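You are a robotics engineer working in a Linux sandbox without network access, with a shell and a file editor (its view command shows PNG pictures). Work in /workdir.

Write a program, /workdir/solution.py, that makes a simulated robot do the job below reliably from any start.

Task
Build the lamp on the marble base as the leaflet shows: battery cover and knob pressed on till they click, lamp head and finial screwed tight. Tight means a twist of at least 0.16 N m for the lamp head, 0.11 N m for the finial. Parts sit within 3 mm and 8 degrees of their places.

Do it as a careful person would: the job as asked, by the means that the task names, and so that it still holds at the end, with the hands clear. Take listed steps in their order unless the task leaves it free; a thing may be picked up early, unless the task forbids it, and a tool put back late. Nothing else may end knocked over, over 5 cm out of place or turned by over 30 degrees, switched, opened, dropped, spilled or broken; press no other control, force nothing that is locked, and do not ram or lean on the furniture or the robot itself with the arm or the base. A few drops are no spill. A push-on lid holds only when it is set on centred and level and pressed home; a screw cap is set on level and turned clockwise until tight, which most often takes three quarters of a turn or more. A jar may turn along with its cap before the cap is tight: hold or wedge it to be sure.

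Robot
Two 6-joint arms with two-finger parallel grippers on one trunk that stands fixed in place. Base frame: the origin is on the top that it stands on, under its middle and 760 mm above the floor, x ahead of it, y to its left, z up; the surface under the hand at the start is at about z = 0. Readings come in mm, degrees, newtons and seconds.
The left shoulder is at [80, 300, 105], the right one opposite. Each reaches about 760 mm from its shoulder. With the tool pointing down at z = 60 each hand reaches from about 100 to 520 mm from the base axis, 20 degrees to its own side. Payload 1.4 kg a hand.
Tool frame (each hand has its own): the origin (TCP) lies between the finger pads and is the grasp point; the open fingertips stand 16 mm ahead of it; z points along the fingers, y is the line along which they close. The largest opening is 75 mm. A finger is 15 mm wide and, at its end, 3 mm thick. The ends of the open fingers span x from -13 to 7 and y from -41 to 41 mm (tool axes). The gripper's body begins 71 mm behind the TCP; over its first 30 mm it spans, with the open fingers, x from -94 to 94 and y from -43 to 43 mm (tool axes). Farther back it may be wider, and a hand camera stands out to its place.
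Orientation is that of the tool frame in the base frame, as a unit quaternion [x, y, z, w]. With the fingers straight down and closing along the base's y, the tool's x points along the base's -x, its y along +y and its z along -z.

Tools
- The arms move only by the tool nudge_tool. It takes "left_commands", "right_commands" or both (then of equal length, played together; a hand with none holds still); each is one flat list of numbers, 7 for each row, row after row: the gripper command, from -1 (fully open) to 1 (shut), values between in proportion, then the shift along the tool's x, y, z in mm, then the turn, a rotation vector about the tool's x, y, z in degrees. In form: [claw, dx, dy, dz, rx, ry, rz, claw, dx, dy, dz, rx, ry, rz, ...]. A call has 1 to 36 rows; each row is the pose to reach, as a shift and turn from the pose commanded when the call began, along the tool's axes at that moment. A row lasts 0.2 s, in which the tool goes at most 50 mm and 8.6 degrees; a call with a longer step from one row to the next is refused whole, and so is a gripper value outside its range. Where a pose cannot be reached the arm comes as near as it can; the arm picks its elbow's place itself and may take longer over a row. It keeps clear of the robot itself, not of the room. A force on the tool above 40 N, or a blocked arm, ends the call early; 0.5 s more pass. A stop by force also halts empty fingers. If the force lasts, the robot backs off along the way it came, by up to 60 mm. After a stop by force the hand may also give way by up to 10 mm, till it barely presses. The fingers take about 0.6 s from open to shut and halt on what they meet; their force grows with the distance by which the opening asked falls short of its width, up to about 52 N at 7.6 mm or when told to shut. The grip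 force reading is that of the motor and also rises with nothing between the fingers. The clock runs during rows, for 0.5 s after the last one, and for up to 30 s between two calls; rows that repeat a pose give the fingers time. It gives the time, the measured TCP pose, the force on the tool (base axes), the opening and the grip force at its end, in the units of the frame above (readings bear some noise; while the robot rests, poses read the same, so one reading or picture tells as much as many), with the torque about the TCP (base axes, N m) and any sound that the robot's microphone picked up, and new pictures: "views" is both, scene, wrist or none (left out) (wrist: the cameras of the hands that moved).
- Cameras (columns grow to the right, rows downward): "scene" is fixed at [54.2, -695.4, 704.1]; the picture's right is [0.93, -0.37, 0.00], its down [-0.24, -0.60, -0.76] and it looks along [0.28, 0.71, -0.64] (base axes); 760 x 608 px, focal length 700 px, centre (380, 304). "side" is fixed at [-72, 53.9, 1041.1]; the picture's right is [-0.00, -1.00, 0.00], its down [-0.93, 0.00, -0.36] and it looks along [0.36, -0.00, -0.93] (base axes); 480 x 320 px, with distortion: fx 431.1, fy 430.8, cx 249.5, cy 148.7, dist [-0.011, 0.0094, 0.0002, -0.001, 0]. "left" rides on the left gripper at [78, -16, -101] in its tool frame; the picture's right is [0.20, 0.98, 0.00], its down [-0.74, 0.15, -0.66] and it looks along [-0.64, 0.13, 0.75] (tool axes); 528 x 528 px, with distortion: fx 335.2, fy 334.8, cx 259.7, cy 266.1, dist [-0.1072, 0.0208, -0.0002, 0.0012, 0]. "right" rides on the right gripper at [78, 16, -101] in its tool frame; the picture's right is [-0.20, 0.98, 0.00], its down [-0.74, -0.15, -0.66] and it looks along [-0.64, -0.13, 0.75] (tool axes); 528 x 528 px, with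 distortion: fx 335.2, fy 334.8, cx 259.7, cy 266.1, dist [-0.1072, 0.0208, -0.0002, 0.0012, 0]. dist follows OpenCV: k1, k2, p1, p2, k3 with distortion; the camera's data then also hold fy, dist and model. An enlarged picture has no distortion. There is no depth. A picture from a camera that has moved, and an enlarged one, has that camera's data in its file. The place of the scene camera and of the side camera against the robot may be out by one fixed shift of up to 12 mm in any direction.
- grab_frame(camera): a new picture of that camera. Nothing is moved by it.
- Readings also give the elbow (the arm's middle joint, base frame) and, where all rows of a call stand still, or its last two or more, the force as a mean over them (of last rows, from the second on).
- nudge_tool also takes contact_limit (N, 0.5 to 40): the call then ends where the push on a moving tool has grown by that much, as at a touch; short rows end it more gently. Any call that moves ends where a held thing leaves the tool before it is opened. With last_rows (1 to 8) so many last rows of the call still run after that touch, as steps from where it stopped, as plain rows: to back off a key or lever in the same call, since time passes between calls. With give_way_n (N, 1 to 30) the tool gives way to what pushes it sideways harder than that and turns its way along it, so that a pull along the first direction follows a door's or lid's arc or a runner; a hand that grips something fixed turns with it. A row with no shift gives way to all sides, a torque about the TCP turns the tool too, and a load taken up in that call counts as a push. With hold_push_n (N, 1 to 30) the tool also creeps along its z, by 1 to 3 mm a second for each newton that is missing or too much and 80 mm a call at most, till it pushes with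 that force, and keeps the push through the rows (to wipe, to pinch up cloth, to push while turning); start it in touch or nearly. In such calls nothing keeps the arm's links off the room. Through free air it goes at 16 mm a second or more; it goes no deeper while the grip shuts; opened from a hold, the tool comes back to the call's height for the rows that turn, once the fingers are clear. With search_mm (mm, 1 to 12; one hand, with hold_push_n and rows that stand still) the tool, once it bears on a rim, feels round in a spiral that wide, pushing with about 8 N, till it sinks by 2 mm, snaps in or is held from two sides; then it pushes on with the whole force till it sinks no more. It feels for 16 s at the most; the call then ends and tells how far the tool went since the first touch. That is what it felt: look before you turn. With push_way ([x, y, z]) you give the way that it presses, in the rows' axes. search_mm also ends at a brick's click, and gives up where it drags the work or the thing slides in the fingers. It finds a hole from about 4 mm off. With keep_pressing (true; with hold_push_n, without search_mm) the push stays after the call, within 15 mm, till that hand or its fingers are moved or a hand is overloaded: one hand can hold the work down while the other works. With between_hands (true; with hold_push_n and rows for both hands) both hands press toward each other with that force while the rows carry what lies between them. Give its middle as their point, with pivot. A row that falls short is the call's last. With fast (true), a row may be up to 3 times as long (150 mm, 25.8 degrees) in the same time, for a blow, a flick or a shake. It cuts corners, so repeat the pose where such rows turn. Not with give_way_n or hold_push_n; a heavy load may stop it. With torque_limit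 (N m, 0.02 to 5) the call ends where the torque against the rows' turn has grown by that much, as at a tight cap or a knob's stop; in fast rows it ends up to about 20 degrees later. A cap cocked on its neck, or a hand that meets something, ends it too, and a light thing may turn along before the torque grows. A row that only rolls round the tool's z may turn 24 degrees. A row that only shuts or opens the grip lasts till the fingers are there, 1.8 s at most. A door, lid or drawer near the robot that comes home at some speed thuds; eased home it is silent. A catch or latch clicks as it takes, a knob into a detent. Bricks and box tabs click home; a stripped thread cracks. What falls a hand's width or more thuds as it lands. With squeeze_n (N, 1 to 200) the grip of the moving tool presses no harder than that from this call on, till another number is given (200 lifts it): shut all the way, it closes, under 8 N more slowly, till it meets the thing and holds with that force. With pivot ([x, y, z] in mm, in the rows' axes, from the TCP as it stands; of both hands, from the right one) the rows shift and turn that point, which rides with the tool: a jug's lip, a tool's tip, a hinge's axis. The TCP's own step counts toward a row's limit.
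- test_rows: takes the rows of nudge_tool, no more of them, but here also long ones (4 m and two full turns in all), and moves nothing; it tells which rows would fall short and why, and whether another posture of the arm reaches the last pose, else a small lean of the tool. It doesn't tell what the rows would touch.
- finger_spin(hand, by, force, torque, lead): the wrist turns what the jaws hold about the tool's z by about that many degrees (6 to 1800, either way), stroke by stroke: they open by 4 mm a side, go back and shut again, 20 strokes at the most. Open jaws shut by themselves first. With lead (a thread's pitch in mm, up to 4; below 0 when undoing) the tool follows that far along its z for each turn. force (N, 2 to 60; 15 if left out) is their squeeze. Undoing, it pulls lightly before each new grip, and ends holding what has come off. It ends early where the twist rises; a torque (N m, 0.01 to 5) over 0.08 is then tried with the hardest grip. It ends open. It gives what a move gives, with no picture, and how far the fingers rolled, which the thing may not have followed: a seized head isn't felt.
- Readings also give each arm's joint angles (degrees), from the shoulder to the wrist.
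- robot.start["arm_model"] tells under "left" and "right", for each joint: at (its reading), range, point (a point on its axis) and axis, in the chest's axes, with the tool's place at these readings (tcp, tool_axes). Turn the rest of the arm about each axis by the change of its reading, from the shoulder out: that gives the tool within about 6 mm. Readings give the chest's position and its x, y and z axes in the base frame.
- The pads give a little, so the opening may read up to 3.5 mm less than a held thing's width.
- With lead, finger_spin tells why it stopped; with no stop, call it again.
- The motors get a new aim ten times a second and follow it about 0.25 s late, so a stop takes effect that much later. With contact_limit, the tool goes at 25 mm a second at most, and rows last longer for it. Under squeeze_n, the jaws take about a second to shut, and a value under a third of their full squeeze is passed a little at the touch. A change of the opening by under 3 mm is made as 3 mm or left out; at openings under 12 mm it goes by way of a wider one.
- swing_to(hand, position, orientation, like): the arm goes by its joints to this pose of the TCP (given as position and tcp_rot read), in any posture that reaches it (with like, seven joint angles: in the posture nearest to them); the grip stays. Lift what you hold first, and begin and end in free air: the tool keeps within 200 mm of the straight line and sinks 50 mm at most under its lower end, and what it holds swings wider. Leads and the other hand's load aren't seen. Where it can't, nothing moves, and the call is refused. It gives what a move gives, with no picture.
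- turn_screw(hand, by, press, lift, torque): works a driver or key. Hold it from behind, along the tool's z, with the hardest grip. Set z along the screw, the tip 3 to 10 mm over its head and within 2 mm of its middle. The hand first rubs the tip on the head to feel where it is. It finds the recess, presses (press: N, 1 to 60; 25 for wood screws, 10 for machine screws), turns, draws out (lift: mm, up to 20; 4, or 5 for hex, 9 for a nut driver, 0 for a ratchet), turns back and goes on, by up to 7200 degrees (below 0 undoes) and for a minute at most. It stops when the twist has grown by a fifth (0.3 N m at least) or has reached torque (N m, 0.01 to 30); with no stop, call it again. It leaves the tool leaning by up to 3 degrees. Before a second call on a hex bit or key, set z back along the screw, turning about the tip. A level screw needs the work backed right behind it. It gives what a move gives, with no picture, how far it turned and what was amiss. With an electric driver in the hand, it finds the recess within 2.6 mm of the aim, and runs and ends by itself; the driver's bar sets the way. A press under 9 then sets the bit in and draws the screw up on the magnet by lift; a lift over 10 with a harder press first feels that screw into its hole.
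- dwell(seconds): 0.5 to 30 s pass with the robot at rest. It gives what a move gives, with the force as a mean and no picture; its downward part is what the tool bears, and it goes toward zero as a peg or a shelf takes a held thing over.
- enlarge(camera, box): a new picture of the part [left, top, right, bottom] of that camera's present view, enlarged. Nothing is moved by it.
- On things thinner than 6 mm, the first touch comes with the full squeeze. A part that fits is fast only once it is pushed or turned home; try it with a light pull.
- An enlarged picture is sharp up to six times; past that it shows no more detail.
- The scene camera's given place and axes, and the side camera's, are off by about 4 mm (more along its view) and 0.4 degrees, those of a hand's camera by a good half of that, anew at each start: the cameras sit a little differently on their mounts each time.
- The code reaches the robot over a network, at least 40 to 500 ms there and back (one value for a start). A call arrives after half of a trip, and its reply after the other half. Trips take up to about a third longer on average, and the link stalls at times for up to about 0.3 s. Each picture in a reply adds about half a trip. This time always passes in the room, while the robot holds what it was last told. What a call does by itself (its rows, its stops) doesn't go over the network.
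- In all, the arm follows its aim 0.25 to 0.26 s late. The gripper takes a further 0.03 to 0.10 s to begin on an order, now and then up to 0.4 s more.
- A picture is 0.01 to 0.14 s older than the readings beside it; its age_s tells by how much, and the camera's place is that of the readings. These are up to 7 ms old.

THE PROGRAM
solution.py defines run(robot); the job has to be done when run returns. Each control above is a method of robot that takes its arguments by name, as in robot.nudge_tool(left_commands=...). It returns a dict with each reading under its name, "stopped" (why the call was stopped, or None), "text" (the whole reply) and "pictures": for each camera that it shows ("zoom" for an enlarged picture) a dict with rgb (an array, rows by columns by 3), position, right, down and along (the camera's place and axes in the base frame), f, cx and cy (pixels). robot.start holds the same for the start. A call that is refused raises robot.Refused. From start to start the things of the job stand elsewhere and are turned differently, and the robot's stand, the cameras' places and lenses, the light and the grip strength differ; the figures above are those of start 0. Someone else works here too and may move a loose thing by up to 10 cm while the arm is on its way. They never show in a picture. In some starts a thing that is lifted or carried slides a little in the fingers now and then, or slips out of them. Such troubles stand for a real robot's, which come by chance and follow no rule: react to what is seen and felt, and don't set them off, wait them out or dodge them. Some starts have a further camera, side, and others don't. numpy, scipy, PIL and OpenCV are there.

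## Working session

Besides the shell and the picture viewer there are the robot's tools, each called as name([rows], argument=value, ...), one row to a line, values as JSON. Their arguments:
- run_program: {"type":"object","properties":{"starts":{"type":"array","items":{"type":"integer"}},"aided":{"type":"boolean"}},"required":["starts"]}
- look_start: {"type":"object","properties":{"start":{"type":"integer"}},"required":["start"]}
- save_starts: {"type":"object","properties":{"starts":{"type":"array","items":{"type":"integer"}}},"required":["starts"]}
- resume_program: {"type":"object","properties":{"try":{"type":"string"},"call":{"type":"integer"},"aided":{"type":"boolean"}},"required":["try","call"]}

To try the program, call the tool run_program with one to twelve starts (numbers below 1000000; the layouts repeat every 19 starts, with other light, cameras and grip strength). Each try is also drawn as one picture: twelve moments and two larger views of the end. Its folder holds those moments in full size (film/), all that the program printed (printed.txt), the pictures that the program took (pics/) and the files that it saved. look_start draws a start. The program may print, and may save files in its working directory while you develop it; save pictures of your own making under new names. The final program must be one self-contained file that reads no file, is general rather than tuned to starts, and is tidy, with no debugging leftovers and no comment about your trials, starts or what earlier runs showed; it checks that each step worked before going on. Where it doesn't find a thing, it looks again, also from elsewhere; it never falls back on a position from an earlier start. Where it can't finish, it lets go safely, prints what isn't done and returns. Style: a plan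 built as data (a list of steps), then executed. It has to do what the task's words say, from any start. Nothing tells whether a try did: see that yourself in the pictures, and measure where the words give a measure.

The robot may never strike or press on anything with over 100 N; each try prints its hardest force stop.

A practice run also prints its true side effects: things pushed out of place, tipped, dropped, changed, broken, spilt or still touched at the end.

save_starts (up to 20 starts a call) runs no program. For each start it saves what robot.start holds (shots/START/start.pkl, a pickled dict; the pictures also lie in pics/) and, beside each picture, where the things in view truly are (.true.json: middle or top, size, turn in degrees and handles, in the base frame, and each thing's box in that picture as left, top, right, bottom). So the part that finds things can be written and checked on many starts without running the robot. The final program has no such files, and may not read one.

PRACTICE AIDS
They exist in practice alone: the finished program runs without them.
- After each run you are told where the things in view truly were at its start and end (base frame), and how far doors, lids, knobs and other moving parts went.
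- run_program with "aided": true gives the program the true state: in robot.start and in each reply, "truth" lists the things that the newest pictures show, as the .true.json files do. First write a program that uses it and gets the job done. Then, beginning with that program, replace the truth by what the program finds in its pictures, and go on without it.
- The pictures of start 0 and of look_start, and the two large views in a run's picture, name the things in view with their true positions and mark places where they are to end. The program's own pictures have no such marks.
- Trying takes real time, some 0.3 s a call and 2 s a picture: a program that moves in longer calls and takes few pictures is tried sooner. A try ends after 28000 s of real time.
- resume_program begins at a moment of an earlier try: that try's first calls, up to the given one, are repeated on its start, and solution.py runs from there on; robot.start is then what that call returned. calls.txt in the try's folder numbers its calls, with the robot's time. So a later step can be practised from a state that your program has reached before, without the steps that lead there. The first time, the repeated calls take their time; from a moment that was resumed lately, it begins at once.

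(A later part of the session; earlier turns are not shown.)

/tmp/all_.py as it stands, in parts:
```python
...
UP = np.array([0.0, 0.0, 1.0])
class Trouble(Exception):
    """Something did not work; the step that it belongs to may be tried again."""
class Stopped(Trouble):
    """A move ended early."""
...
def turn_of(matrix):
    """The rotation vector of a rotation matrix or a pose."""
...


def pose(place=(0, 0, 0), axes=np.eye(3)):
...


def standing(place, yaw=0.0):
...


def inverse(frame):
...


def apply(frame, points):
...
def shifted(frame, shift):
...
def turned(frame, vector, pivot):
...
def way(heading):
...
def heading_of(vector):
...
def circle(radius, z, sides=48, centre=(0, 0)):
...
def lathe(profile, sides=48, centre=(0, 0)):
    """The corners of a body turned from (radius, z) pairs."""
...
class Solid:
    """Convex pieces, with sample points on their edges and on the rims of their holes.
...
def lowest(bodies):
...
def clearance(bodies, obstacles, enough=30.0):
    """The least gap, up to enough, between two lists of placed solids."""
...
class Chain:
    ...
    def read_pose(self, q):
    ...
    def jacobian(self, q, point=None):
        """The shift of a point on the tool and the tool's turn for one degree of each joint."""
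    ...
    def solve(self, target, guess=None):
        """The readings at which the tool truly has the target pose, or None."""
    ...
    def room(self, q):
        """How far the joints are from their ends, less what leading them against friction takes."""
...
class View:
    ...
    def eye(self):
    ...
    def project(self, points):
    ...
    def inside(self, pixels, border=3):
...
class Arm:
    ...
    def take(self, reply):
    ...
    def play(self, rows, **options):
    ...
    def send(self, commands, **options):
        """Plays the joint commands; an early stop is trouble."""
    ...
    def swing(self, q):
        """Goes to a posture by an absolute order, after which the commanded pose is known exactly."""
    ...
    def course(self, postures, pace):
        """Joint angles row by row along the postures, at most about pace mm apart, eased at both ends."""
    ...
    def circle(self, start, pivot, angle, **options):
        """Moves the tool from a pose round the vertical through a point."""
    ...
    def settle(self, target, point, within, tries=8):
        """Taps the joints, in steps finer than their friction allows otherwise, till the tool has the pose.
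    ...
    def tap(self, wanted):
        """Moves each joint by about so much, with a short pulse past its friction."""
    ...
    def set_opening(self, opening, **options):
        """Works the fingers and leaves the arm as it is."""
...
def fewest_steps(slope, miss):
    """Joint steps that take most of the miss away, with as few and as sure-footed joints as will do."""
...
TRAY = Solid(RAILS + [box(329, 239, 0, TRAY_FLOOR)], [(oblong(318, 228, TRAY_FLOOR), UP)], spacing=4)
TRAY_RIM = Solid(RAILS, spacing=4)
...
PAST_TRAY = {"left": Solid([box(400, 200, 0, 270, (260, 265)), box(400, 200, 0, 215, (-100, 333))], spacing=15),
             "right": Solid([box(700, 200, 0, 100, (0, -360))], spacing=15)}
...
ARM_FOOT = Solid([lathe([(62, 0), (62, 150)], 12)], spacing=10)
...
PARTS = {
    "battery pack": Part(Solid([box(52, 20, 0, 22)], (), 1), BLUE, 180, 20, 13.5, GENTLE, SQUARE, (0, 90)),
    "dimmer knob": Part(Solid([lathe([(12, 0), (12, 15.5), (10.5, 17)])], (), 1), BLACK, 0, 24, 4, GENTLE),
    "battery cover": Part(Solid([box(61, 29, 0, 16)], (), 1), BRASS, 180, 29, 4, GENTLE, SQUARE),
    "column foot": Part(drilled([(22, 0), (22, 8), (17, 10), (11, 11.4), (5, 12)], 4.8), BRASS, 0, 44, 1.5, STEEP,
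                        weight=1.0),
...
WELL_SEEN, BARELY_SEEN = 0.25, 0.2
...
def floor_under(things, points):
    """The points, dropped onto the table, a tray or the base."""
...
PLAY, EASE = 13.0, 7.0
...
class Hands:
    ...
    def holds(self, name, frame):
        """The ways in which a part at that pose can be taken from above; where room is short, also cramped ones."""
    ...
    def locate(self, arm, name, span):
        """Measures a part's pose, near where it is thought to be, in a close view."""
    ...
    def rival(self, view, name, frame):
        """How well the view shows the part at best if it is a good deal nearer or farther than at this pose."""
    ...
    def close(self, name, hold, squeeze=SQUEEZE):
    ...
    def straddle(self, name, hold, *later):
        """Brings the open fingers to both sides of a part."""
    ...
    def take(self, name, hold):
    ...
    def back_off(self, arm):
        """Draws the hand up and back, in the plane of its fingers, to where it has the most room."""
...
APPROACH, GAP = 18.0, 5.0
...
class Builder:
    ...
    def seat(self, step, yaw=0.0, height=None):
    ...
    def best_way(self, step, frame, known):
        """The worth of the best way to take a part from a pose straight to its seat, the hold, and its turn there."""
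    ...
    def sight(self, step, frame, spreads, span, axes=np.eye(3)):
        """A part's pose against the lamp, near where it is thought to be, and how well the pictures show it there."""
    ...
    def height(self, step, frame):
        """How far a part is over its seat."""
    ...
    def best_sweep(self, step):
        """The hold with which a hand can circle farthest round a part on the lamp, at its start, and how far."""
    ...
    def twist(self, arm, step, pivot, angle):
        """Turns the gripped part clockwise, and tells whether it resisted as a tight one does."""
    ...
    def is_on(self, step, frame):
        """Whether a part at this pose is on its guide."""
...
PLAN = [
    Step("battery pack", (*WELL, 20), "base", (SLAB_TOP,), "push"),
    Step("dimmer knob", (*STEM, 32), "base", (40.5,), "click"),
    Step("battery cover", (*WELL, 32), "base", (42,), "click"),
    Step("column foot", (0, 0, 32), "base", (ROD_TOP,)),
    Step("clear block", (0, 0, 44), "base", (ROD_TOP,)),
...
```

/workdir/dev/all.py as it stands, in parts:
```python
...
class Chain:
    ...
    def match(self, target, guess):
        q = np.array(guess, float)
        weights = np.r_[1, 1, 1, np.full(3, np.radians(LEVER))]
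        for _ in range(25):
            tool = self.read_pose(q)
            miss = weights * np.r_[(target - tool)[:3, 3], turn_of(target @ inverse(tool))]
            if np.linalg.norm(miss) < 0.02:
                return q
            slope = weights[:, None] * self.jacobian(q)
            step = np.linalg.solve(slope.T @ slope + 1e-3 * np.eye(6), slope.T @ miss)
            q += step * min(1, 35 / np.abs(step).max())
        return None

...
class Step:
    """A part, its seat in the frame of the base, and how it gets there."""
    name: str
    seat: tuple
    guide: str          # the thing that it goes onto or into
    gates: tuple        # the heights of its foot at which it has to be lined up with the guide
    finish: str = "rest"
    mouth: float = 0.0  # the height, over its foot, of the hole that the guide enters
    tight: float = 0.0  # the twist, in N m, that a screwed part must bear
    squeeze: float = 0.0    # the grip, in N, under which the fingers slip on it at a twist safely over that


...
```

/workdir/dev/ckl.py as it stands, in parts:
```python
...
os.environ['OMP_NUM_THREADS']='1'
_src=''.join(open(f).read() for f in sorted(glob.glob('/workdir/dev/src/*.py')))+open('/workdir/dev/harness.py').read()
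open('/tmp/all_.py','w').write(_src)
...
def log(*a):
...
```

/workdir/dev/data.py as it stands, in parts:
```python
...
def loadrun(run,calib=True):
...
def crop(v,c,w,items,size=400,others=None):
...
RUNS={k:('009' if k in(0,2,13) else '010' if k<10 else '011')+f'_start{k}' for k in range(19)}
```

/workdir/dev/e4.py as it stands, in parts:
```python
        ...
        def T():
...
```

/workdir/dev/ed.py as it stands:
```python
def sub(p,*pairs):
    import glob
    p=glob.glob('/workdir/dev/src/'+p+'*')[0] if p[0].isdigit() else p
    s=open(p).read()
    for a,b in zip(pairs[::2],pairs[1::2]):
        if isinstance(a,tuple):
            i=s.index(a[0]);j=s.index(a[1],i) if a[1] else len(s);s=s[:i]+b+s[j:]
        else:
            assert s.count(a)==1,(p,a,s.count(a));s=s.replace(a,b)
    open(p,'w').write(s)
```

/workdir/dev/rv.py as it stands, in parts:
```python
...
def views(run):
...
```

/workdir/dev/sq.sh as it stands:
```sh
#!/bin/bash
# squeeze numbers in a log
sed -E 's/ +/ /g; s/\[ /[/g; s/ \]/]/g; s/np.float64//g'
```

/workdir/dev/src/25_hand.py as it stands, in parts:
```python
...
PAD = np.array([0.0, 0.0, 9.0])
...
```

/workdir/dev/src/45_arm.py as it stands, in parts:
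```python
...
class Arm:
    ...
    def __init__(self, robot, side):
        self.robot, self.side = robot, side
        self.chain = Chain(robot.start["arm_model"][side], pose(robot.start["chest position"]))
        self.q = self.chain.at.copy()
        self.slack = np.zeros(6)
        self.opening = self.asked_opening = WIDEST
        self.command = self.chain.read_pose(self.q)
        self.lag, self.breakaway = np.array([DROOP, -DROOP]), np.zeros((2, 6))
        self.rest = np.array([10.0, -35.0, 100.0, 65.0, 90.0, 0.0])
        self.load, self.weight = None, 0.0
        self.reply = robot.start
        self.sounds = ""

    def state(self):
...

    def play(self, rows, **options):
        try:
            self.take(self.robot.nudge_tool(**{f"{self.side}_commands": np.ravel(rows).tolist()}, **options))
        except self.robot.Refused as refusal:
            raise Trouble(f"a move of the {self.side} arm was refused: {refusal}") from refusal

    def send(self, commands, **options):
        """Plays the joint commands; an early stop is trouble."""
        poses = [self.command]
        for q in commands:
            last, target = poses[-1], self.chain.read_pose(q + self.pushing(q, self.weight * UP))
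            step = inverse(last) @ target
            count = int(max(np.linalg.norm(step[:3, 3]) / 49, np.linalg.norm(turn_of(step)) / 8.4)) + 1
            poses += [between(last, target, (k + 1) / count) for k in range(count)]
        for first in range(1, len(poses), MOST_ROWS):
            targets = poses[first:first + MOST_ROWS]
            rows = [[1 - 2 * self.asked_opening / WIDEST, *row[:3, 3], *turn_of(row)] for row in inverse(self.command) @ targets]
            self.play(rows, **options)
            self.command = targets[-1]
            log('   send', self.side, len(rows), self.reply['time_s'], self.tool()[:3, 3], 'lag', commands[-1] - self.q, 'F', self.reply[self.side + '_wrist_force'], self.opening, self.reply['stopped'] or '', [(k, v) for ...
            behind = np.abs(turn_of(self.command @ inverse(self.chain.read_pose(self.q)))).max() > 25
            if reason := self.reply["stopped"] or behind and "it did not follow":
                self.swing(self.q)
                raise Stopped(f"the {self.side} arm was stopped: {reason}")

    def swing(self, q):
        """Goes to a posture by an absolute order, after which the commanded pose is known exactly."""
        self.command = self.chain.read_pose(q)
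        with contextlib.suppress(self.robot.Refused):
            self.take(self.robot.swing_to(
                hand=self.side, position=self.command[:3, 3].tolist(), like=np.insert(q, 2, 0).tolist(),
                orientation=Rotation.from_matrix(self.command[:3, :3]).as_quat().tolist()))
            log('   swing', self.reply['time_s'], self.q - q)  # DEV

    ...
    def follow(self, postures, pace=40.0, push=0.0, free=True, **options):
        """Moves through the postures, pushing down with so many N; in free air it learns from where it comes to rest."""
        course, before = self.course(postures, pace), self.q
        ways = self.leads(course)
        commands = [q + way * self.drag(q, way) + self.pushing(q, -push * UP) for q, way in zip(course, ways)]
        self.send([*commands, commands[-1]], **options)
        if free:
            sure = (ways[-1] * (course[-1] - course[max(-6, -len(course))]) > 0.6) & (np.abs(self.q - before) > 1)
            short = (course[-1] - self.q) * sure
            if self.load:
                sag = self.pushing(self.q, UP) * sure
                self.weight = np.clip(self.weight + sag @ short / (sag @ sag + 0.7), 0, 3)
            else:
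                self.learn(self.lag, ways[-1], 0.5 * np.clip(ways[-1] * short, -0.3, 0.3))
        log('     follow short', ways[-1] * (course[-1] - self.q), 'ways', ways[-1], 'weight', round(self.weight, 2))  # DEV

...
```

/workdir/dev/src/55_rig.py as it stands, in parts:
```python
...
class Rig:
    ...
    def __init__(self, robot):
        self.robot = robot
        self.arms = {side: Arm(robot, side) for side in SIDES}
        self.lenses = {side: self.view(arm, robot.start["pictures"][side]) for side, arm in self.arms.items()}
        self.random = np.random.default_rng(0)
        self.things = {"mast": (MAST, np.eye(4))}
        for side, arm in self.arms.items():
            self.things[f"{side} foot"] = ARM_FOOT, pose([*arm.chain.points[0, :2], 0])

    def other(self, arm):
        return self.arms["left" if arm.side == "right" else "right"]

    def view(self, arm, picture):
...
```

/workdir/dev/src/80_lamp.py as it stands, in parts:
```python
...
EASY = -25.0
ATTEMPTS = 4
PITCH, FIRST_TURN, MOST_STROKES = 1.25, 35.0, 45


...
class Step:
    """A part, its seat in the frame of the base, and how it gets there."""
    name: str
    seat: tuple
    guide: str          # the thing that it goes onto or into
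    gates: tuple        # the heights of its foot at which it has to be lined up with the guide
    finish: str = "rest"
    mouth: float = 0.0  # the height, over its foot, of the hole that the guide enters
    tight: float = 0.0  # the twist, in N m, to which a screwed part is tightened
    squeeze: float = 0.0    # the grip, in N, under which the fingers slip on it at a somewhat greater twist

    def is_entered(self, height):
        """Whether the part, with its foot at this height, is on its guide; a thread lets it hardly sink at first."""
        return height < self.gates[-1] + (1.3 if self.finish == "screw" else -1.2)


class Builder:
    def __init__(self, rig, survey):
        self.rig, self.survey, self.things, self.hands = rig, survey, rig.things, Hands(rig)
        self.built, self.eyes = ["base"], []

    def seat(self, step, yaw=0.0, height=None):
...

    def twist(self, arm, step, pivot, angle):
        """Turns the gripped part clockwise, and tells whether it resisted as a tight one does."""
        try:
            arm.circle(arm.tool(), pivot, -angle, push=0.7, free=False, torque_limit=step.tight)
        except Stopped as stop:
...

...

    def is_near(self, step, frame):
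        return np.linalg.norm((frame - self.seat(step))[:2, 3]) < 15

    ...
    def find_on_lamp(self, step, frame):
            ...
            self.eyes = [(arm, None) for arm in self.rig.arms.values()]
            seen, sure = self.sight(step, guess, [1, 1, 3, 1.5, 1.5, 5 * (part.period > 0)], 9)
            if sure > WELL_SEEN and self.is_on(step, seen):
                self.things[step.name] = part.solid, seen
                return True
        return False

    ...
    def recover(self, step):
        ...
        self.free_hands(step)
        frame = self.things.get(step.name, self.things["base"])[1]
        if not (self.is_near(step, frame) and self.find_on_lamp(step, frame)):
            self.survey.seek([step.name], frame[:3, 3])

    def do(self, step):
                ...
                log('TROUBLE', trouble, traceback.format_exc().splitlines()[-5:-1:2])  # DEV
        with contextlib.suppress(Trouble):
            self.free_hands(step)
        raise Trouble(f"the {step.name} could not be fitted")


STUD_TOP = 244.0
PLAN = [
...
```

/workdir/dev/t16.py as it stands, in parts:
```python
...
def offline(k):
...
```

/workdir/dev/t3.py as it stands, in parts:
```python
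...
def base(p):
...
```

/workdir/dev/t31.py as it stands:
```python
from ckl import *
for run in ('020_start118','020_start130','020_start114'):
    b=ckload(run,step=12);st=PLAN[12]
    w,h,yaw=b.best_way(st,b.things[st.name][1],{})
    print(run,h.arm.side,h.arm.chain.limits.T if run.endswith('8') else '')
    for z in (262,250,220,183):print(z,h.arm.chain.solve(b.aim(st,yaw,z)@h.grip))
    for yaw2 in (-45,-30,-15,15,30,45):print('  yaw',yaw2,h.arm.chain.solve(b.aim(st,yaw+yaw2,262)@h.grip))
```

View /workdir/runs/020_start117/film.png

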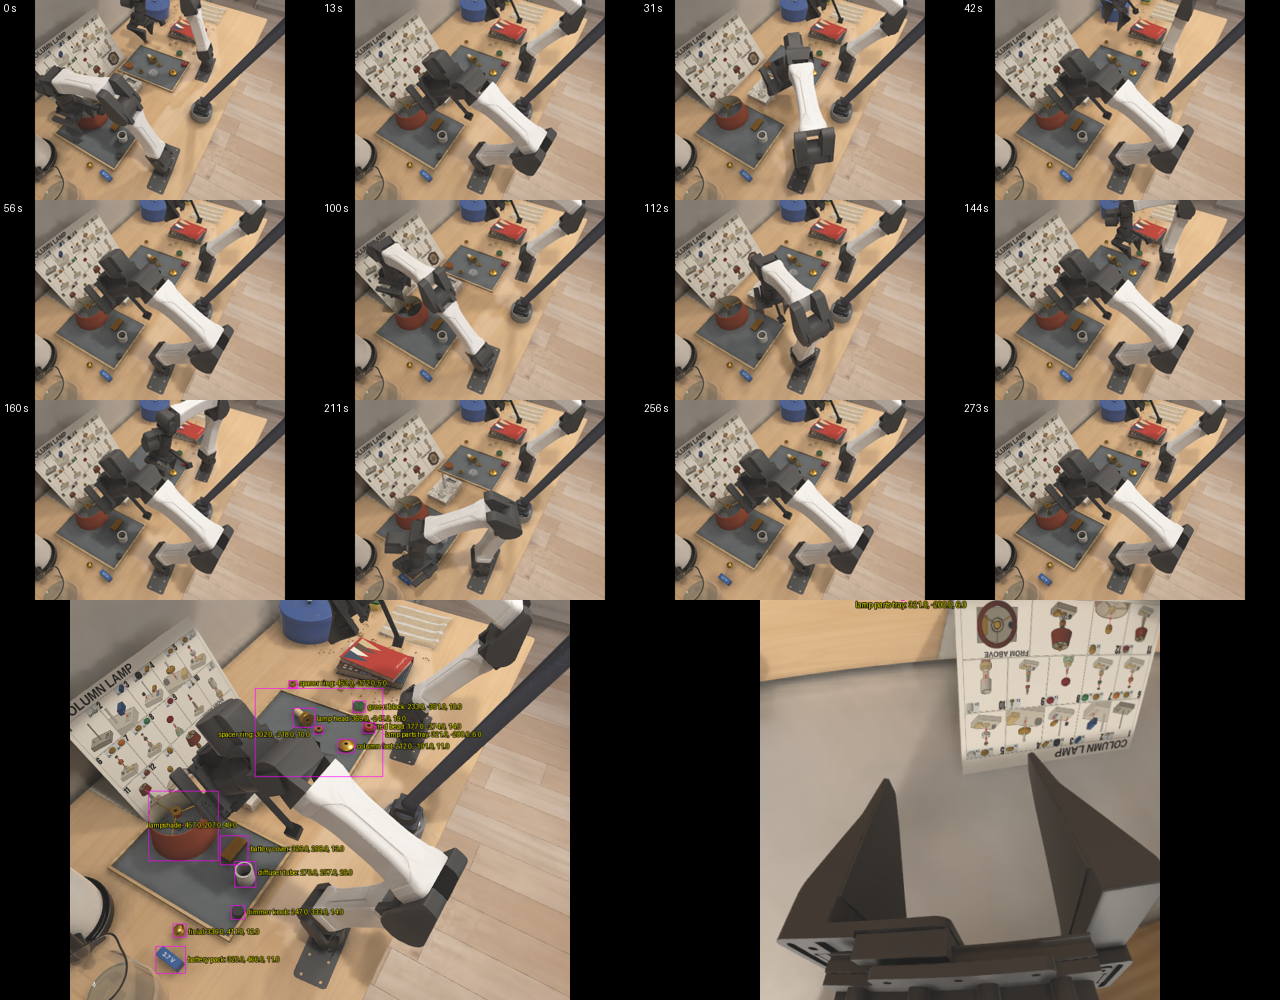

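```bash
cd /workdir/dev; cat > p_.py <<'EOF'
from ed import sub
sub('45',
('    def play(self', '    def send(self'), '''    def play(self, rows, **options):
        """Plays the rows; a refusal or an early stop is trouble."""
        try:
            self.take(self.robot.nudge_tool(**{f"{self.side}_commands": np.ravel(rows).tolist()}, **options))
        except self.robot.Refused as refusal:
            raise Trouble(f"a move of the {self.side} arm was refused: {refusal}") from refusal
        if self.reply["stopped"]:
            self.halt(self.reply["stopped"].split(";")[0])

    def halt(self, reason):
        """Ends a move. A stop resets the commands of both arms, so both are given new ones."""
        log('   HALT', self.side, self.reply['time_s'], self.tool()[:3, 3], 'F', self.reply[self.side + '_wrist_force'], self.opening, reason)  # DEV
        for arm in (self, self.partner):
            arm.swing(arm.q)
        raise Stopped(f"the {self.side} arm {reason}")

''',
'''        """Plays the joint commands; an early stop is trouble."""''', '''        """Plays joint commands."""''',
('            behind = np.abs', '\n    def swing'), '''            if np.abs(turn_of(self.command @ inverse(self.chain.read_pose(self.q)))).max() > 25:
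                self.halt("did not follow")
''',
'''        self.reply = robot.start
        self.sounds = ""
''', '''        self.reply, self.sounds = robot.start, ""
        self.partner = None
''',
'''        if free:
            sure''', '''        if free and np.abs(course[-1] - self.q).max() > 3.5:
            self.halt("did not arrive")
        if free:
            sure''')
sub('55',
'''            self.things[f"{side} foot"] = ARM_FOOT, pose([*arm.chain.points[0, :2], 0])

    def other(self, arm):
        return self.arms["left" if arm.side == "right" else "right"]
''', '''            self.things[f"{side} foot"] = ARM_FOOT, pose([*arm.chain.points[0, :2], 0])
            arm.partner = self.arms["left" if side == "right" else "right"]
''')
import glob,re
for f in glob.glob('src/*.py'):
    s=open(f).read();open(f,'w').write(re.sub(r'self\.(rig\.)?other\(arm\)','arm.partner',s))
sub('80',
'ATTEMPTS = 4\nPITCH, FIRST_TURN, MOST_STROKES = 1.25, 35.0, 45\n', '''ATTEMPTS = 6
PITCH, FIRST_TURN, PROOF_TURN, MOST_STROKES = 1.25, 35.0, 30.0, 70
# Twists in N m: the noise of a reading, what tells a seated part from a running one, and what would turn the base.
TWIST_NOISE, SEATED_TWIST, MOST_TWIST = 0.04, 0.08, 0.45
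''',
('    tight: float = 0.0', '\n    def is_entered'), '''    tight: float = 0.0  # the twist, in N m, that a screwed part must bear
    squeeze: float = 0.0    # the grip, in N, under which the fingers slip on it at a twist safely over that
''',
('    def twist(self', '    def is_near'), '''    def twist(self, arm, pivot, angle, limit):
        """Circles clockwise round a pivot, and gives the twist read at the end, or infinity if it passed the limit."""
        try:
            arm.circle(arm.tool(), pivot, -angle, push=0.7, free=False, torque_limit=limit)
        except Stopped as stop:
            if "torque" not in str(stop):
                raise
            return np.inf
        return arm.reply[f"{arm.side}_torque"][2]

    def idle_twist(self, arm, pivot, angle):
        """The twist that friction in the joints shows after a stroke with open fingers."""
        readings = [self.twist(arm, pivot, angle, 5)]
        readings += [self.rig.robot.dwell(seconds=0.5)[f"{arm.side}_torque"][2] for _ in range(4)]
        return np.mean(readings)

    def screw(self, step):
        """Turns a part that is started on its thread, stroke by stroke, till it has twice borne more than it must.

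        Long strokes end at the first resistance; short ones, in which the fingers may slip, then tighten the part."""
        hold, sweep = self.best_sweep(step)
        arm, tool, pivot = hold.arm, self.things[step.name][1] @ hold.grip, self.things[step.name][1][:3, 3]
        last, hold.grip = (standing((0, 0, 0), -angle) @ hold.grip for angle in (sweep, sweep / 2))
        self.hands.straddle(step.name, hold, tool, turned(tool, -sweep * UP, pivot))
        frame = self.things[step.name][1]
        pivot, floor = frame[:3, 3], frame[2, 3] - max(self.height(step, frame), 0)
        idle = self.idle_twist(arm, pivot, sweep / 2)
        squeeze, resists, proofs = step.squeeze, False, 0
        log('    screw', arm.side, sweep, pivot - self.seat(step)[:3, 3], 'idle', round(idle, 3))  # DEV
        for _ in range(MOST_STROKES):
            angle = min(sweep, PROOF_TURN) if resists else sweep
            tool = standing(pivot, heading_of(frame[:3, 0]) + angle) @ last
            back = turn_of(tool @ inverse(arm.tool()))[2]
            arm.circle(turned(tool, -back * UP, pivot), pivot, back)
            arm.settle(tool, PAD, (1.5, 1.5, 1.5, 4), 3)
            self.hands.close(step.name, hold, squeeze)
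            before = arm.tool()
            felt = self.twist(arm, pivot, angle, MOST_TWIST if resists else step.tight + SEATED_TWIST) - idle
            change = arm.tool() @ inverse(before)
            log('    STROKE', _, angle, round(squeeze), 'felt', round(felt, 2), 'turned', turn_of(change), 'drift', apply(change, pivot) - pivot, 'F', arm.reply[arm.side + '_wrist_force'], arm.reply[arm.side + '_grip_force'], arm.opening, arm.sounds)  # DEV
            arm.set_opening(hold.width + PLAY)
            if turn_of(change)[2] < -40:
                drift = (apply(change, pivot) - pivot)[:2]
                pivot[:2] += np.clip(0.5 * np.linalg.solve(np.eye(2) - change[:2, :2], drift), -1, 1)
            pivot[2] = max(floor, pivot[2] + PITCH * turn_of(change)[2] / 360)
            if resists and felt > step.tight + TWIST_NOISE:
                proofs += 1
            elif resists and felt > SEATED_TWIST:
                squeeze = min(1.12 * squeeze, 48)
            resists = felt > SEATED_TWIST
            if proofs == 2:
                self.hands.back_off(arm)
                return
        raise Trouble(f"the {step.name} does not get tight")

''',
'''            seen, sure = self.sight(step, guess, [1, 1, 3, 1.5, 1.5, 5 * (part.period > 0)], 9)
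            if sure > WELL_SEEN and self.is_on(step, seen):
                self.things[step.name] = part.solid, seen
                return True
''', '''            with contextlib.suppress(Trouble):
                seen, sure = self.sight(step, guess, [1, 1, 3, 1.5, 1.5, 5 * (part.period > 0)], 9)
                if sure > WELL_SEEN and self.is_on(step, seen):
                    self.things[step.name] = part.solid, seen
                    return True
''',
'''        frame = self.things.get(step.name, self.things["base"])[1]
''', '''        frame = self.last_seen = self.things[step.name][1] if step.name in self.things else self.last_seen
''',
'''        self.built, self.eyes = ["base"], []
''', '''        self.built, self.eyes, self.last_seen = ["base"], [], None
''')
sub('20', '''            q += step * min(1, 35 / np.abs(step).max())
''', '''            q += step * min(1, 35 / np.abs(step).max(), 0.6 * q[2] / max(-step[2], 1e-6))
''')
EOF
python3 p_.py; python3 t31.py | ./sq.sh | grep yaw | cut -c1-40 | tr '\n' ' '; cat src/25_hand.py; for p in "battery pack" "dimmer knob" "battery cover" "column foot" "clear block" "amber block" "green block" "[a-z]* ring" "red bead" "lamp head" "diffuser tube" lampshade finial; do echo "$p: L $(cat ../runs/0{16,17,18,19,20}*/log.txt | grep -E "locate $p" | sed -E 's/.*support ([0-9.]+).*/\1/' | sort -n | head -5 | tr '\n' ' ')  I $(cat ../runs/0{16,17,18,19,20}*/log.txt | grep -E "inspect $p" | sed -E 's/.*support ([0-9.]+).*/\1/' | sort -n | head -3 | tr '\n' ' ')"; done
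```

```text
 yaw -45 None  yaw -30 None  yaw -15 [44.47 37.21 21.75 79.42 78.77   yaw 15 None  yaw 30 None  yaw 45 None  yaw -45 None  yaw -30 None  yaw -15 [39.41 26.88 40.04 73.99 77.62   yaw 15 [45.84 26.27 40.94 73.26 101.87   yaw 30 [48.75 34.85 25.38 84.6 113.14 2  yaw 45 None  yaw -45 [27.66 23.55 43.45 80.17 63.25   yaw -30 [30.58 17.11 53.74 70.66 74.08   yaw -15 [34.01 14.65 57.44 67.04 86.2 -  yaw 15 [40.83 19.56 49.67 74.46 110.23   yaw 30 None  yaw 45 None 

# ---------------------------------------------------------------- the hand's shape

PAD = np.array([0.0, 0.0, 9.0])
TIP_CORNERS = np.array([[6.5, 0, 16], [-5, 0, 16]])
FINGER_OUTLINE = [(6.5, 16, 3), (-5, 16, 3), (-52, -32, 19), (-60, -58, 27), (6.5, -58, 27)]
FINGER_HEEL = [(-50, -32, 19), (-94, -46, 24), (-94, -71, 27), (6.5, -71, 27), (6.5, -50, 25)]
FINGERS = {
    sign: Solid([np.array([[x, sign * y, z] for x, z, thick in outline for y in (0, thick)])
                 for outline in (FINGER_OUTLINE, FINGER_HEEL)], spacing=5)
    for sign in (1, -1)}
PALM = Solid([box(101, 82, -88, -64, (-43.5, 0)), lathe([(29, -195), (29, -88)], 12, (-45, 0))], spacing=10)
CAMERA = Solid([apply(pose([78, 0, -101], turn([0, -40, 0])), box(34, 70, -30, 0)), box(90, 40, -135, -105, (28, 0))],
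               spacing=10)
WRIST = Solid([box(60, 62, -205, -133, (-113, 0)), box(85, 90, -272, -195, (-55, 0))], spacing=15)
FOREARM = Solid([np.array([[x, y, z] for x, z in ((-40, -40), (-40, 40), (50, 95), (290, 40), (290, -40)) for y in (-45, 45)])],
                spacing=20)


@dataclass
class ArmState:
    """What an arm read at one moment."""
    chain: Chain
    q: np.ndarray
    slack: np.ndarray
    opening: float

    def tool(self):
        return self.chain.true_pose(self.q, self.slack)

    def bodies(self):
        return hand_bodies(self.tool(), self.opening) + [(WRIST, self.chain.wrist(self.q))]


def hand_bodies(tool, opening):
    return [(PALM, tool)] + [(FINGERS[sign], tool @ pose([0, sign * opening / 2, 0])) for sign in FINGERS]
battery pack: L 0.0 0.01 0.21 0.22 0.6   I 0.67 0.68 0.69 
dimmer knob: L 0.39 0.4 0.41 0.42 0.42   I 0.52 0.53 0.55 
battery cover: L 0.69 0.74 0.76 0.76 0.77   I 0.72 0.72 0.73 
column foot: L 0.34 0.44 0.45 0.54 0.57   I 0.6 0.62 0.63 
clear block: L 0.01 0.34 0.4 0.4 0.42   I 0.42 0.43 0.43 
amber block: L 0.57 0.57 0.58 0.58 0.58   I 0.6 0.61 0.61 
green block: L 0.51 0.52 0.53 0.54 0.54   I 0.54 0.55 0.55 
[a-z]* ring: L 0.4 0.4 0.4 0.42 0.42   I 0.54 0.54 0.54 
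red bead: L 0.56 0.6 0.61 0.62 0.64   I 0.66 0.66 0.67 
lamp head: L 0.06 0.27 0.36 0.41 0.43   I 0.41 0.43 0.48 
diffuser tube: L 0.04 0.33 0.43 0.43 0.44   I 0.22 0.48 0.59 
lampshade: L 0.3 0.33 0.35 0.39 0.42   I 0.53 0.55 0.56 
finial: L 0.44 0.47 0.48 0.49 0.49   I 0.53 0.56 0.57 
```

```bash
cd /workdir/dev; cat t16.py; cat > p_.py <<'EOF'
from ed import sub
sub('70',
'''        if sure < BARELY_SEEN or sure < self.rival(view, name, seen) - 0.05:''',
'''        if sure < WELL_SEEN or span > 3 and sure < self.rival(view, name, seen) - 0.05:''',
'''        hold.arm.settle(self.locate(hold.arm, name, 2) @ hold.grip, PAD, (1.3, 1.2, 1.5, 2))
''', '''        if hold.arm.settle(self.locate(hold.arm, name, 2) @ hold.grip, PAD, (1.3, 1.2, 1.5, 2)) > 3:
            raise Trouble(f"the fingers do not get to the {name}")
''',
'''        if sure < BARELY_SEEN:
            raise Trouble(f"the {name} is not in the fingers''', '''        if sure < WELL_SEEN:
            raise Trouble(f"the {name} is not in the fingers''')
sub('45',
'''        The tolerances are those of a point in the tool frame: sideways, in height, in lean and in heading."""''',
'''        The tolerances are those of a point in the tool frame: sideways, in height, in lean and in heading.
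        It gives the miss that is left, as a multiple of them."""''',
'''            if np.abs(miss).max() < 1 + 0.06 * count:
                return True
            if count < tries:
                self.tap(fewest_steps(self.chain.jacobian(self.q, apply(tool, point)) / within[:, None], miss))
        return False
''', '''            if np.abs(miss).max() < 1 + 0.06 * count or count == tries:
                break
            self.tap(fewest_steps(self.chain.jacobian(self.q, apply(tool, point)) / within[:, None], miss))
        return np.abs(miss).max()
''')
sub('55', '''        return -10 / finger_gap - 40 / body_gap - 10 / (1 + min(arm.chain.room(q), 15)) - abs(q[4] - 90) / 30 - across / 15
''', '''        strain = 10 / (1 + min(arm.chain.room(q), 15)) + abs(q[4] - 90) / 30 + (max(0, 50 - q[2]) / 10) ** 2
        return -10 / finger_gap - 40 / body_gap - across / 15 - strain
''')
EOF
python3 p_.py
```

```text
from data import *
class Fake:
    Refused=Exception
def offline(k):
    A.keep=lambda *a:None
    r=Fake();r.start=pickle.load(open('/workdir/runs/'+RUNS[k]+'/start.pkl','rb'));rig=Rig(r);s=Survey(rig)
    set_errors(s.chains,[],pickle.load(open(f'cal/{k}.pkl','rb'))[0]);T=pickle.load(open(f'cal/found{k}.pkl','rb'))
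    T.setdefault('lampshade',dict(pickle.load(open('cal/parts.pkl','rb'))[k])['lampshade'])
    rig.things.update({n:(PARTS[n].solid if n in PARTS else BASE if n=='base' else TRAY,f) for n,f in T.items()});s.fence()
    for a in rig.arms.values():a.q=a.rest
    return rig,s
if __name__=='__main__':
  for k in map(int,sys.argv[1:]):
    rig,s=offline(k);b=Builder(rig,s);out='';t0=time.time()
    for step in PLAN:
        known={};w,h,yaw=b.best_way(step,b.things[step.name][1],known);n=step.name.split()
        out+=f' {n[0][:3]}{n[-1][0]}'+(f' {h.arm.side[0]}{180-lean_of(h.grip):.0f} {-w:.0f}' if w>-np.inf else ' NONE')
        if w<EASY:
            r=b.best_relay(step,known);out+=f'(relay {-r[0]:.0f}'
            if r[1]:w,h,yaw=b.best_way(step,r[3],known);out+=f' {r[1].arm.side[0]}>{h.arm.side[0]}{180-lean_of(h.grip):.0f}'
            out+=')'
        b.things[step.name]=PARTS[step.name].solid,b.seat(step);out+=','
    print(k,round(time.time()-t0),out,flush=True)
```

```bash
cd /workdir/dev; export OMP_NUM_THREADS=1; cat > t32.py <<'EOF'
from t16 import *
import dataclasses
res={}
for k in range(19):
    rig,s=offline(k);b=Builder(rig,s)
    for i,step in enumerate(PLAN):
        opts={12:[(4,42),(4,46),(4,50),(10,46),(10,50),(10,54),(16,50),(16,54),(16,58)],13:[(79,58),(79,62),(79,66),(78.7,70)],14:[(5.5,44),(5.5,47),(5.5,50),(7,53)]}.get(i,[])
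        P=PARTS[step.name];old=P.tips,P.tilts
        for tips,tilt in opts:
            P.tips,P.tilts=tips,(tilt,)
            w,h,yaw=b.best_way(step,b.things[step.name][1],{})
            res.setdefault((step.name[:4],tips,tilt),[]).append('--' if w==-np.inf else '%d'%h.arm.chain.solve(b.seat(step,yaw,step.gates[0]+APPROACH)@h.grip)[2])
        P.tips,P.tilts=old
        b.things[step.name]=PARTS[step.name].solid,b.seat(step)
for k,v in res.items():print(k,' '.join(v))
EOF
time python3 t32.py
```

```text
('diff', 4, 42) 58 77 65 59 64 40 59 65 56 77 38 53 53 70 55 52 42 53 56
('diff', 4, 46) 67 83 73 67 46 53 67 73 45 83 52 63 63 77 47 62 55 63 65
('diff', 4, 50) 74 89 80 75 58 63 75 80 57 89 -- 71 71 83 58 71 65 71 73
('diff', 10, 46) 64 81 71 65 69 50 65 71 42 81 49 60 60 75 43 60 52 60 63
('diff', 10, 50) 72 87 78 73 77 61 73 78 54 87 60 69 69 81 55 68 62 69 71
('diff', 10, 54) 80 76 85 80 83 70 80 -- 64 93 -- 76 77 88 65 76 71 77 79
('diff', 16, 50) 70 85 76 71 74 58 70 76 51 85 57 66 66 79 52 66 59 66 69
('diff', 16, 54) 77 74 83 78 81 67 78 83 61 91 66 74 74 86 63 74 69 74 77
('diff', 16, 58) -- -- -- 78 -- -- -- -- -- -- -- -- -- -- -- -- -- -- --
('lamp', 79, 58) 60 75 66 61 39 47 60 65 39 74 46 57 56 70 40 56 48 56 59
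('lamp', 79, 62) 69 82 74 70 53 59 69 73 53 81 58 66 66 45 54 65 60 66 68
('lamp', 79, 66) 77 88 81 77 64 68 77 81 63 88 67 74 74 57 64 74 69 74 76
('lamp', 78.7, 70) 84 94 88 85 72 76 84 88 71 94 75 82 82 67 73 81 77 82 83
('fini', 5.5, 44) 60 80 69 59 67 41 60 69 56 79 67 56 52 73 57 54 45 56 56
('fini', 5.5, 47) 67 84 74 69 73 51 69 74 67 84 50 63 64 78 43 61 54 63 67
('fini', 5.5, 50) 73 89 79 75 53 58 74 79 54 88 58 69 71 83 52 70 62 69 73
('fini', 7, 53) 79 92 84 -- 60 69 -- 84 61 -- 68 74 76 87 60 75 -- 74 --
real	2m58.553s
user	2m56.063s
sys	0m0.188s
```

```bash
cd /workdir/dev; export OMP_NUM_THREADS=1; cat > p_.py <<'EOF'
from ed import sub
sub('52','WHITE, 0, 38, 4, (42, 46, 38))','WHITE, 0, 38, 10, (50, 46, 54, 42))','(58, 54, 62)','(62, 58, 66)','(44, 47, 40)','(47, 44, 50, 40)')
EOF
python3 p_.py; cat > t33.py <<'EOF'
from t16 import *
rg=np.random.default_rng(int(sys.argv[1]));out=[];t0=time.time()
while time.time()-t0<int(sys.argv[2]):
    k=rg.integers(19);rig,s=offline(k);b=Builder(rig,s);T=b.things
    for step in PLAN:
        P=PARTS[step.name];f0=T[step.name][1]
        for _ in range(50):
            f=turned(shifted(f0,rg.uniform(50,100)*way(rg.uniform(0,360))),rg.uniform(-10,10)*UP,f0[:3,3])
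            fl=floor_under(T,apply(f,P.solid.corners))[:,2]
            if np.ptp(fl)>0 or fl[0]>6:continue
            f=shifted(f,(fl[0]-lowest([(P.solid,f)]))*UP)
            if clearance([(P.solid,f)],[(TRAY_RIM if a is TRAY else a,g) for n,(a,g) in T.items() if n!=step.name],20)>8:break
        else:f=f0
        H=b.hands.holds(step.name,f);m=apply(inverse(T['base'][1])@f,P.solid.middle)
        out.append((k,step.name,f,m,len(H)))
        T[step.name]=P.solid,b.seat(step)
pickle.dump(out,open(f'/tmp/mc{sys.argv[1]}.pkl','wb'))
EOF
(python3 t33.py 1 400 & python3 t33.py 2 400; wait); cat > t34.py <<'EOF'
import pickle,numpy as np
o=sum((pickle.load(open(f'/tmp/mc{i}.pkl','rb')) for i in (1,2)),[]);print(len(o),sum(e[4]==0 for e in o))
for n in dict.fromkeys(e[1] for e in o):print(n,' '.join('(%d,%d)'%tuple(e[3][:2]) for e in o if e[1]==n and e[4]==0))
EOF
python3 t34.py
```

```text
825 30
battery pack (-139,426) (-26,411) (-294,359) (-251,347) (-157,447) (-130,394) (-243,426) (-278,354) (-281,337) (-183,450)
dimmer knob (-220,282) (-229,436) (-143,428) (-229,353) (-230,432) (-244,292) (-205,432) (-27,446) (-230,442) (-245,294) (-255,278) (-92,443) (-226,271)
battery cover 
column foot (-231,-246)
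clear block (-163,-437)
first ring (-276,-317)
amber block 
second ring 
green block 
third ring 
red bead 
lamp head (3,-443)
diffuser tube 
lampshade 
finial (-234,314) (-129,437) (-222,278)
```

```bash
cd /workdir/dev; python3 - <<'EOF'
import glob,json,numpy as np
names={}
for k in range(19):
    T={}
    for f in glob.glob(f'/workdir/shots/{k}/pics/*.true.json'):
        j=json.load(open(f)); j=j if isinstance(j,list) else j.get('things',j)
        for e in j:T[e['name'],tuple(e.get('centre',e.get('top')))]=e
    tr=[e for (n,c),e in T.items() if 'tray' in n and c[1]>50]
    if not tr:continue
    tr=tr[0];a=np.radians(tr['yaw']+90);R=np.array([[np.cos(a),np.sin(a)],[-np.sin(a),np.cos(a)]])
    for (n,c),e in T.items():
        if max(e['size'])>100 and 'tray' not in n and 'base' not in n and 'shade' not in n:names.setdefault((n,tuple(e['size'])),[]).append('%d:(%d,%d,%d)'%(k,*R@(np.array(c[:2])-tr['centre'][:2]),e['yaw']-tr['yaw']-90))
for n,v in names.items():print(n,' '.join(v))
EOF
```

```text
(no output)
```

```bash
cd /workdir/dev; ls ../shots | head -3; find ../shots/0 | head; python3 - <<'EOF'
import glob,json,numpy as np
names={}
for k in range(19):
    T={}
    for f in glob.glob(f'/workdir/shots/*{k}/**/*.true.json',recursive=True):
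        if ''.join(c for c in f.split('/')[3] if c.isdigit())!=str(k):continue
        j=json.load(open(f)); j=j if isinstance(j,list) else j.get('things',j)
        for e in j:T[e['name'],tuple(e.get('centre',e.get('top')))]=e
    if k==0:print([n for n,c in T])
    tr=[e for (n,c),e in T.items() if 'marble' in n]
    if not tr:continue
    tr=tr[0];a=np.radians(tr['yaw']+90);R=np.array([[np.cos(a),np.sin(a)],[-np.sin(a),np.cos(a)]])
    for (n,c),e in T.items():
        if max(e['size'])>100 and 'tray' not in n and 'marble' not in n and 'shade' not in n:names.setdefault((n,tuple(e['size'])),[]).append('%d:(%d,%d,%d)'%(k,*R@(np.array(c[:2])-tr['centre'][:2]),e['yaw']-tr['yaw']-90))
for n,v in names.items():print(n,' '.join(v))
EOF
```

```text
0
1
10
../shots/0
../shots/0/start.pkl
../shots/0/pics
../shots/0/pics/000_scene.png
../shots/0/pics/000_left.json
../shots/0/pics/000_left.png
../shots/0/pics/000_side.true.json
../shots/0/pics/000_scene.json
../shots/0/pics/000_scene.true.json
../shots/0/pics/000_right.true.json
['column foot', 'clear block', 'spacer ring', 'amber block', 'spacer ring', 'green block', 'spacer ring', 'red bead', 'battery pack', 'diffuser tube', 'lampshade', 'battery cover', 'dimmer knob', 'lamp head', 'finial', 'lamp parts tray']
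```

```bash
cd /workdir/dev; python3 - <<'EOF'
import glob,json,numpy as np,pickle
names={}
for k in range(19):
    T={}
    for f in glob.glob(f'/workdir/shots/{k}/pics/*.true.json'):
        j=json.load(open(f)); j=j if isinstance(j,list) else j.get('things',j)
        for e in j:T[e['name']]=e
    fh=open('/workdir/runs/'+('009' if k in(0,2,13) else '010' if k<10 else '011')+f'_start{k}/views.pkl','rb')
    while 1:
        try:v=pickle.load(fh)
        except EOFError:break
        for e in v.get('truth') or []:T[e['name']]=e
    F=np.linalg.inv(pickle.load(open(f'cal/found{k}.pkl','rb'))['left tray'])
    for n,e in T.items():
        c=e.get('centre',e.get('top'))
        if max(e['size'])>85 and 'tray' not in n and 'marble' not in n and 'shade' not in n:names.setdefault((n,tuple(e['size'])),[]).append('%d:(%d,%d,%d)'%(k,*(F@[*c,1])[:2],e['yaw']+np.degrees(np.arctan2(F[1,0],F[0,0]))))
for n,v in names.items():print(n,' '.join(v))
EOF
cat > t35.py <<'EOF'
# top-down plans beside the left tray for several layouts
from t16 import *
import rv
ims=[]
for k in (0,2,3,5,8,11,12,17):
    rig,s=offline(k);V=rv.views(RUNS[k]) if 0 else None
EOF
cat data.py | head -30; cat rv.py
```

```text
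from load import *
import all as A
A.log=lambda *a:None
def loadrun(run,calib=True):
    run='/workdir/runs/'+run
    start=pickle.load(open(run+'/start.pkl','rb'))
    try:sv=pickle.load(open(run+'/survey.pkl','rb'))
    except Exception: sv=None
    ch={h:Chain(start['arm_model'][h],pose(start['chest position'])) for h in('left','right')};V=[]
    with open(run+'/views.pkl','rb') as f:
        while True:
            try:d=pickle.load(f)
            except EOFError:break
            if run.split('/')[-1][:3]=='009':d['states']={h:(q,sl/np.maximum([.135,0,0,0,.09,.07],1e-9),o) for h,(q,sl,o) in d['states'].items()}
            st={h:ArmState(ch[h],*d['states'][h]) for h in ch};p={**d['picture'],'rgb':cv2.imdecode(d['picture']['rgb'],1)}
            v=View(p,st[d['side']],list(st.values()));v.side=d['side'];v.truth=d['truth'];v.picture=p;V.append(v)
            if d['errors'] is not None: err=d['errors']
    for k,r in RUNS.items():
        if run.endswith('/'+r) and calib:sv['errors'],sv['things']=pickle.load(open(f'/workdir/dev/cal/{k}.pkl','rb'))
    if calib:set_errors(list(ch.values()),V,sv['errors'] if sv else err)
    return start,sv,ch,V
def crop(v,c,w,items,size=400,others=None):
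    u=v.project(np.array(c,float));h=w/2*v.focal[0]/np.linalg.norm(c-v.eye);s=size/2/h
    M=np.array([[s,0,size/2-s*u[0]],[0,s,size/2-s*u[1]]]);im=cv2.warpAffine(np.ascontiguousarray(v.rgb[...,::-1]),M,(size,size),flags=cv2.INTER_CUBIC)
    for solid,frame,col in items:
        P=apply(frame,solid.outline(apply(inverse(frame),v.eye))[0])
        if others is not None:P=P[v.sees(P,others,own=solid)]
        for p in v.project(P)@M[:,:2].T+M[:,2]:
            if np.abs(p).max()<3000:cv2.circle(im,tuple((p*16).astype(int)),12,col,-1,cv2.LINE_AA,4)
    return im
"""views of a run with the things and held parts of that moment"""
from data import *
def solid_of(n):
    return PARTS[n].solid if n in PARTS else BASE if n=='base' else None
def views(run):
    run='/workdir/runs/'+run;start=pickle.load(open(run+'/start.pkl','rb'))
    ch={h:Chain(start['arm_model'][h],pose(start['chest position'])) for h in SIDES};V=[]
    with open(run+'/views.pkl','rb') as f:
        while True:
            try:d=pickle.load(f)
            except EOFError:break
            st={h:ArmState(ch[h],*d['states'][h]) for h in ch};p={**d['picture'],'rgb':cv2.imdecode(d['picture']['rgb'],1)}
            v=View(p,st[d['side']],list(st.values()));v.side=d['side'];v.number=len(V);v.st=st
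            v.things={n:(solid_of(n),F) for n,F in d['things'].items() if solid_of(n)};v.held=d['held'];V.append(v)
            if d['errors'] is not None: err=d['errors']
    set_errors(list(ch.values()),V,err);return VTraceback (most recent call last):
  File "<stdin>", line 16, in <module>
KeyError: 'size'
```

```bash
cd /workdir/dev; cat > t35.py <<'EOF'
from t16 import *
ims=[]
JUG=Solid([lathe([(60,0),(60,210)],32,(-71,295))])
for k in (0,2,3,5,8,11,12,17):
    start,sv,ch,V=loadrun(RUNS[k]);T=pickle.load(open(f'cal/found{k}.pkl','rb'));F=T['left tray']
    P=apply(F,[[x,y,z] for x in range(-200,121,20) for y in (200,235,280) for z in (0,60)])
    v=max(V,key=lambda v:(v.inside(v.project(P),5)&((P-v.eye)@v.pose[:3,2]>50)).sum()/np.linalg.norm(P.mean(0)-v.eye)**.7)
    ims.append(crop(v,apply(F,[-50,250,60]),480,[(JUG,F,(0,255,0)),(PAST_TRAY['left'],F,(0,0,255))],380)[::-1,::-1])
cv2.imwrite('m.jpg',np.vstack([np.hstack(ims[:4]),np.hstack(ims[4:])]))
EOF
python3 t35.py
```

```text
(no output)
```

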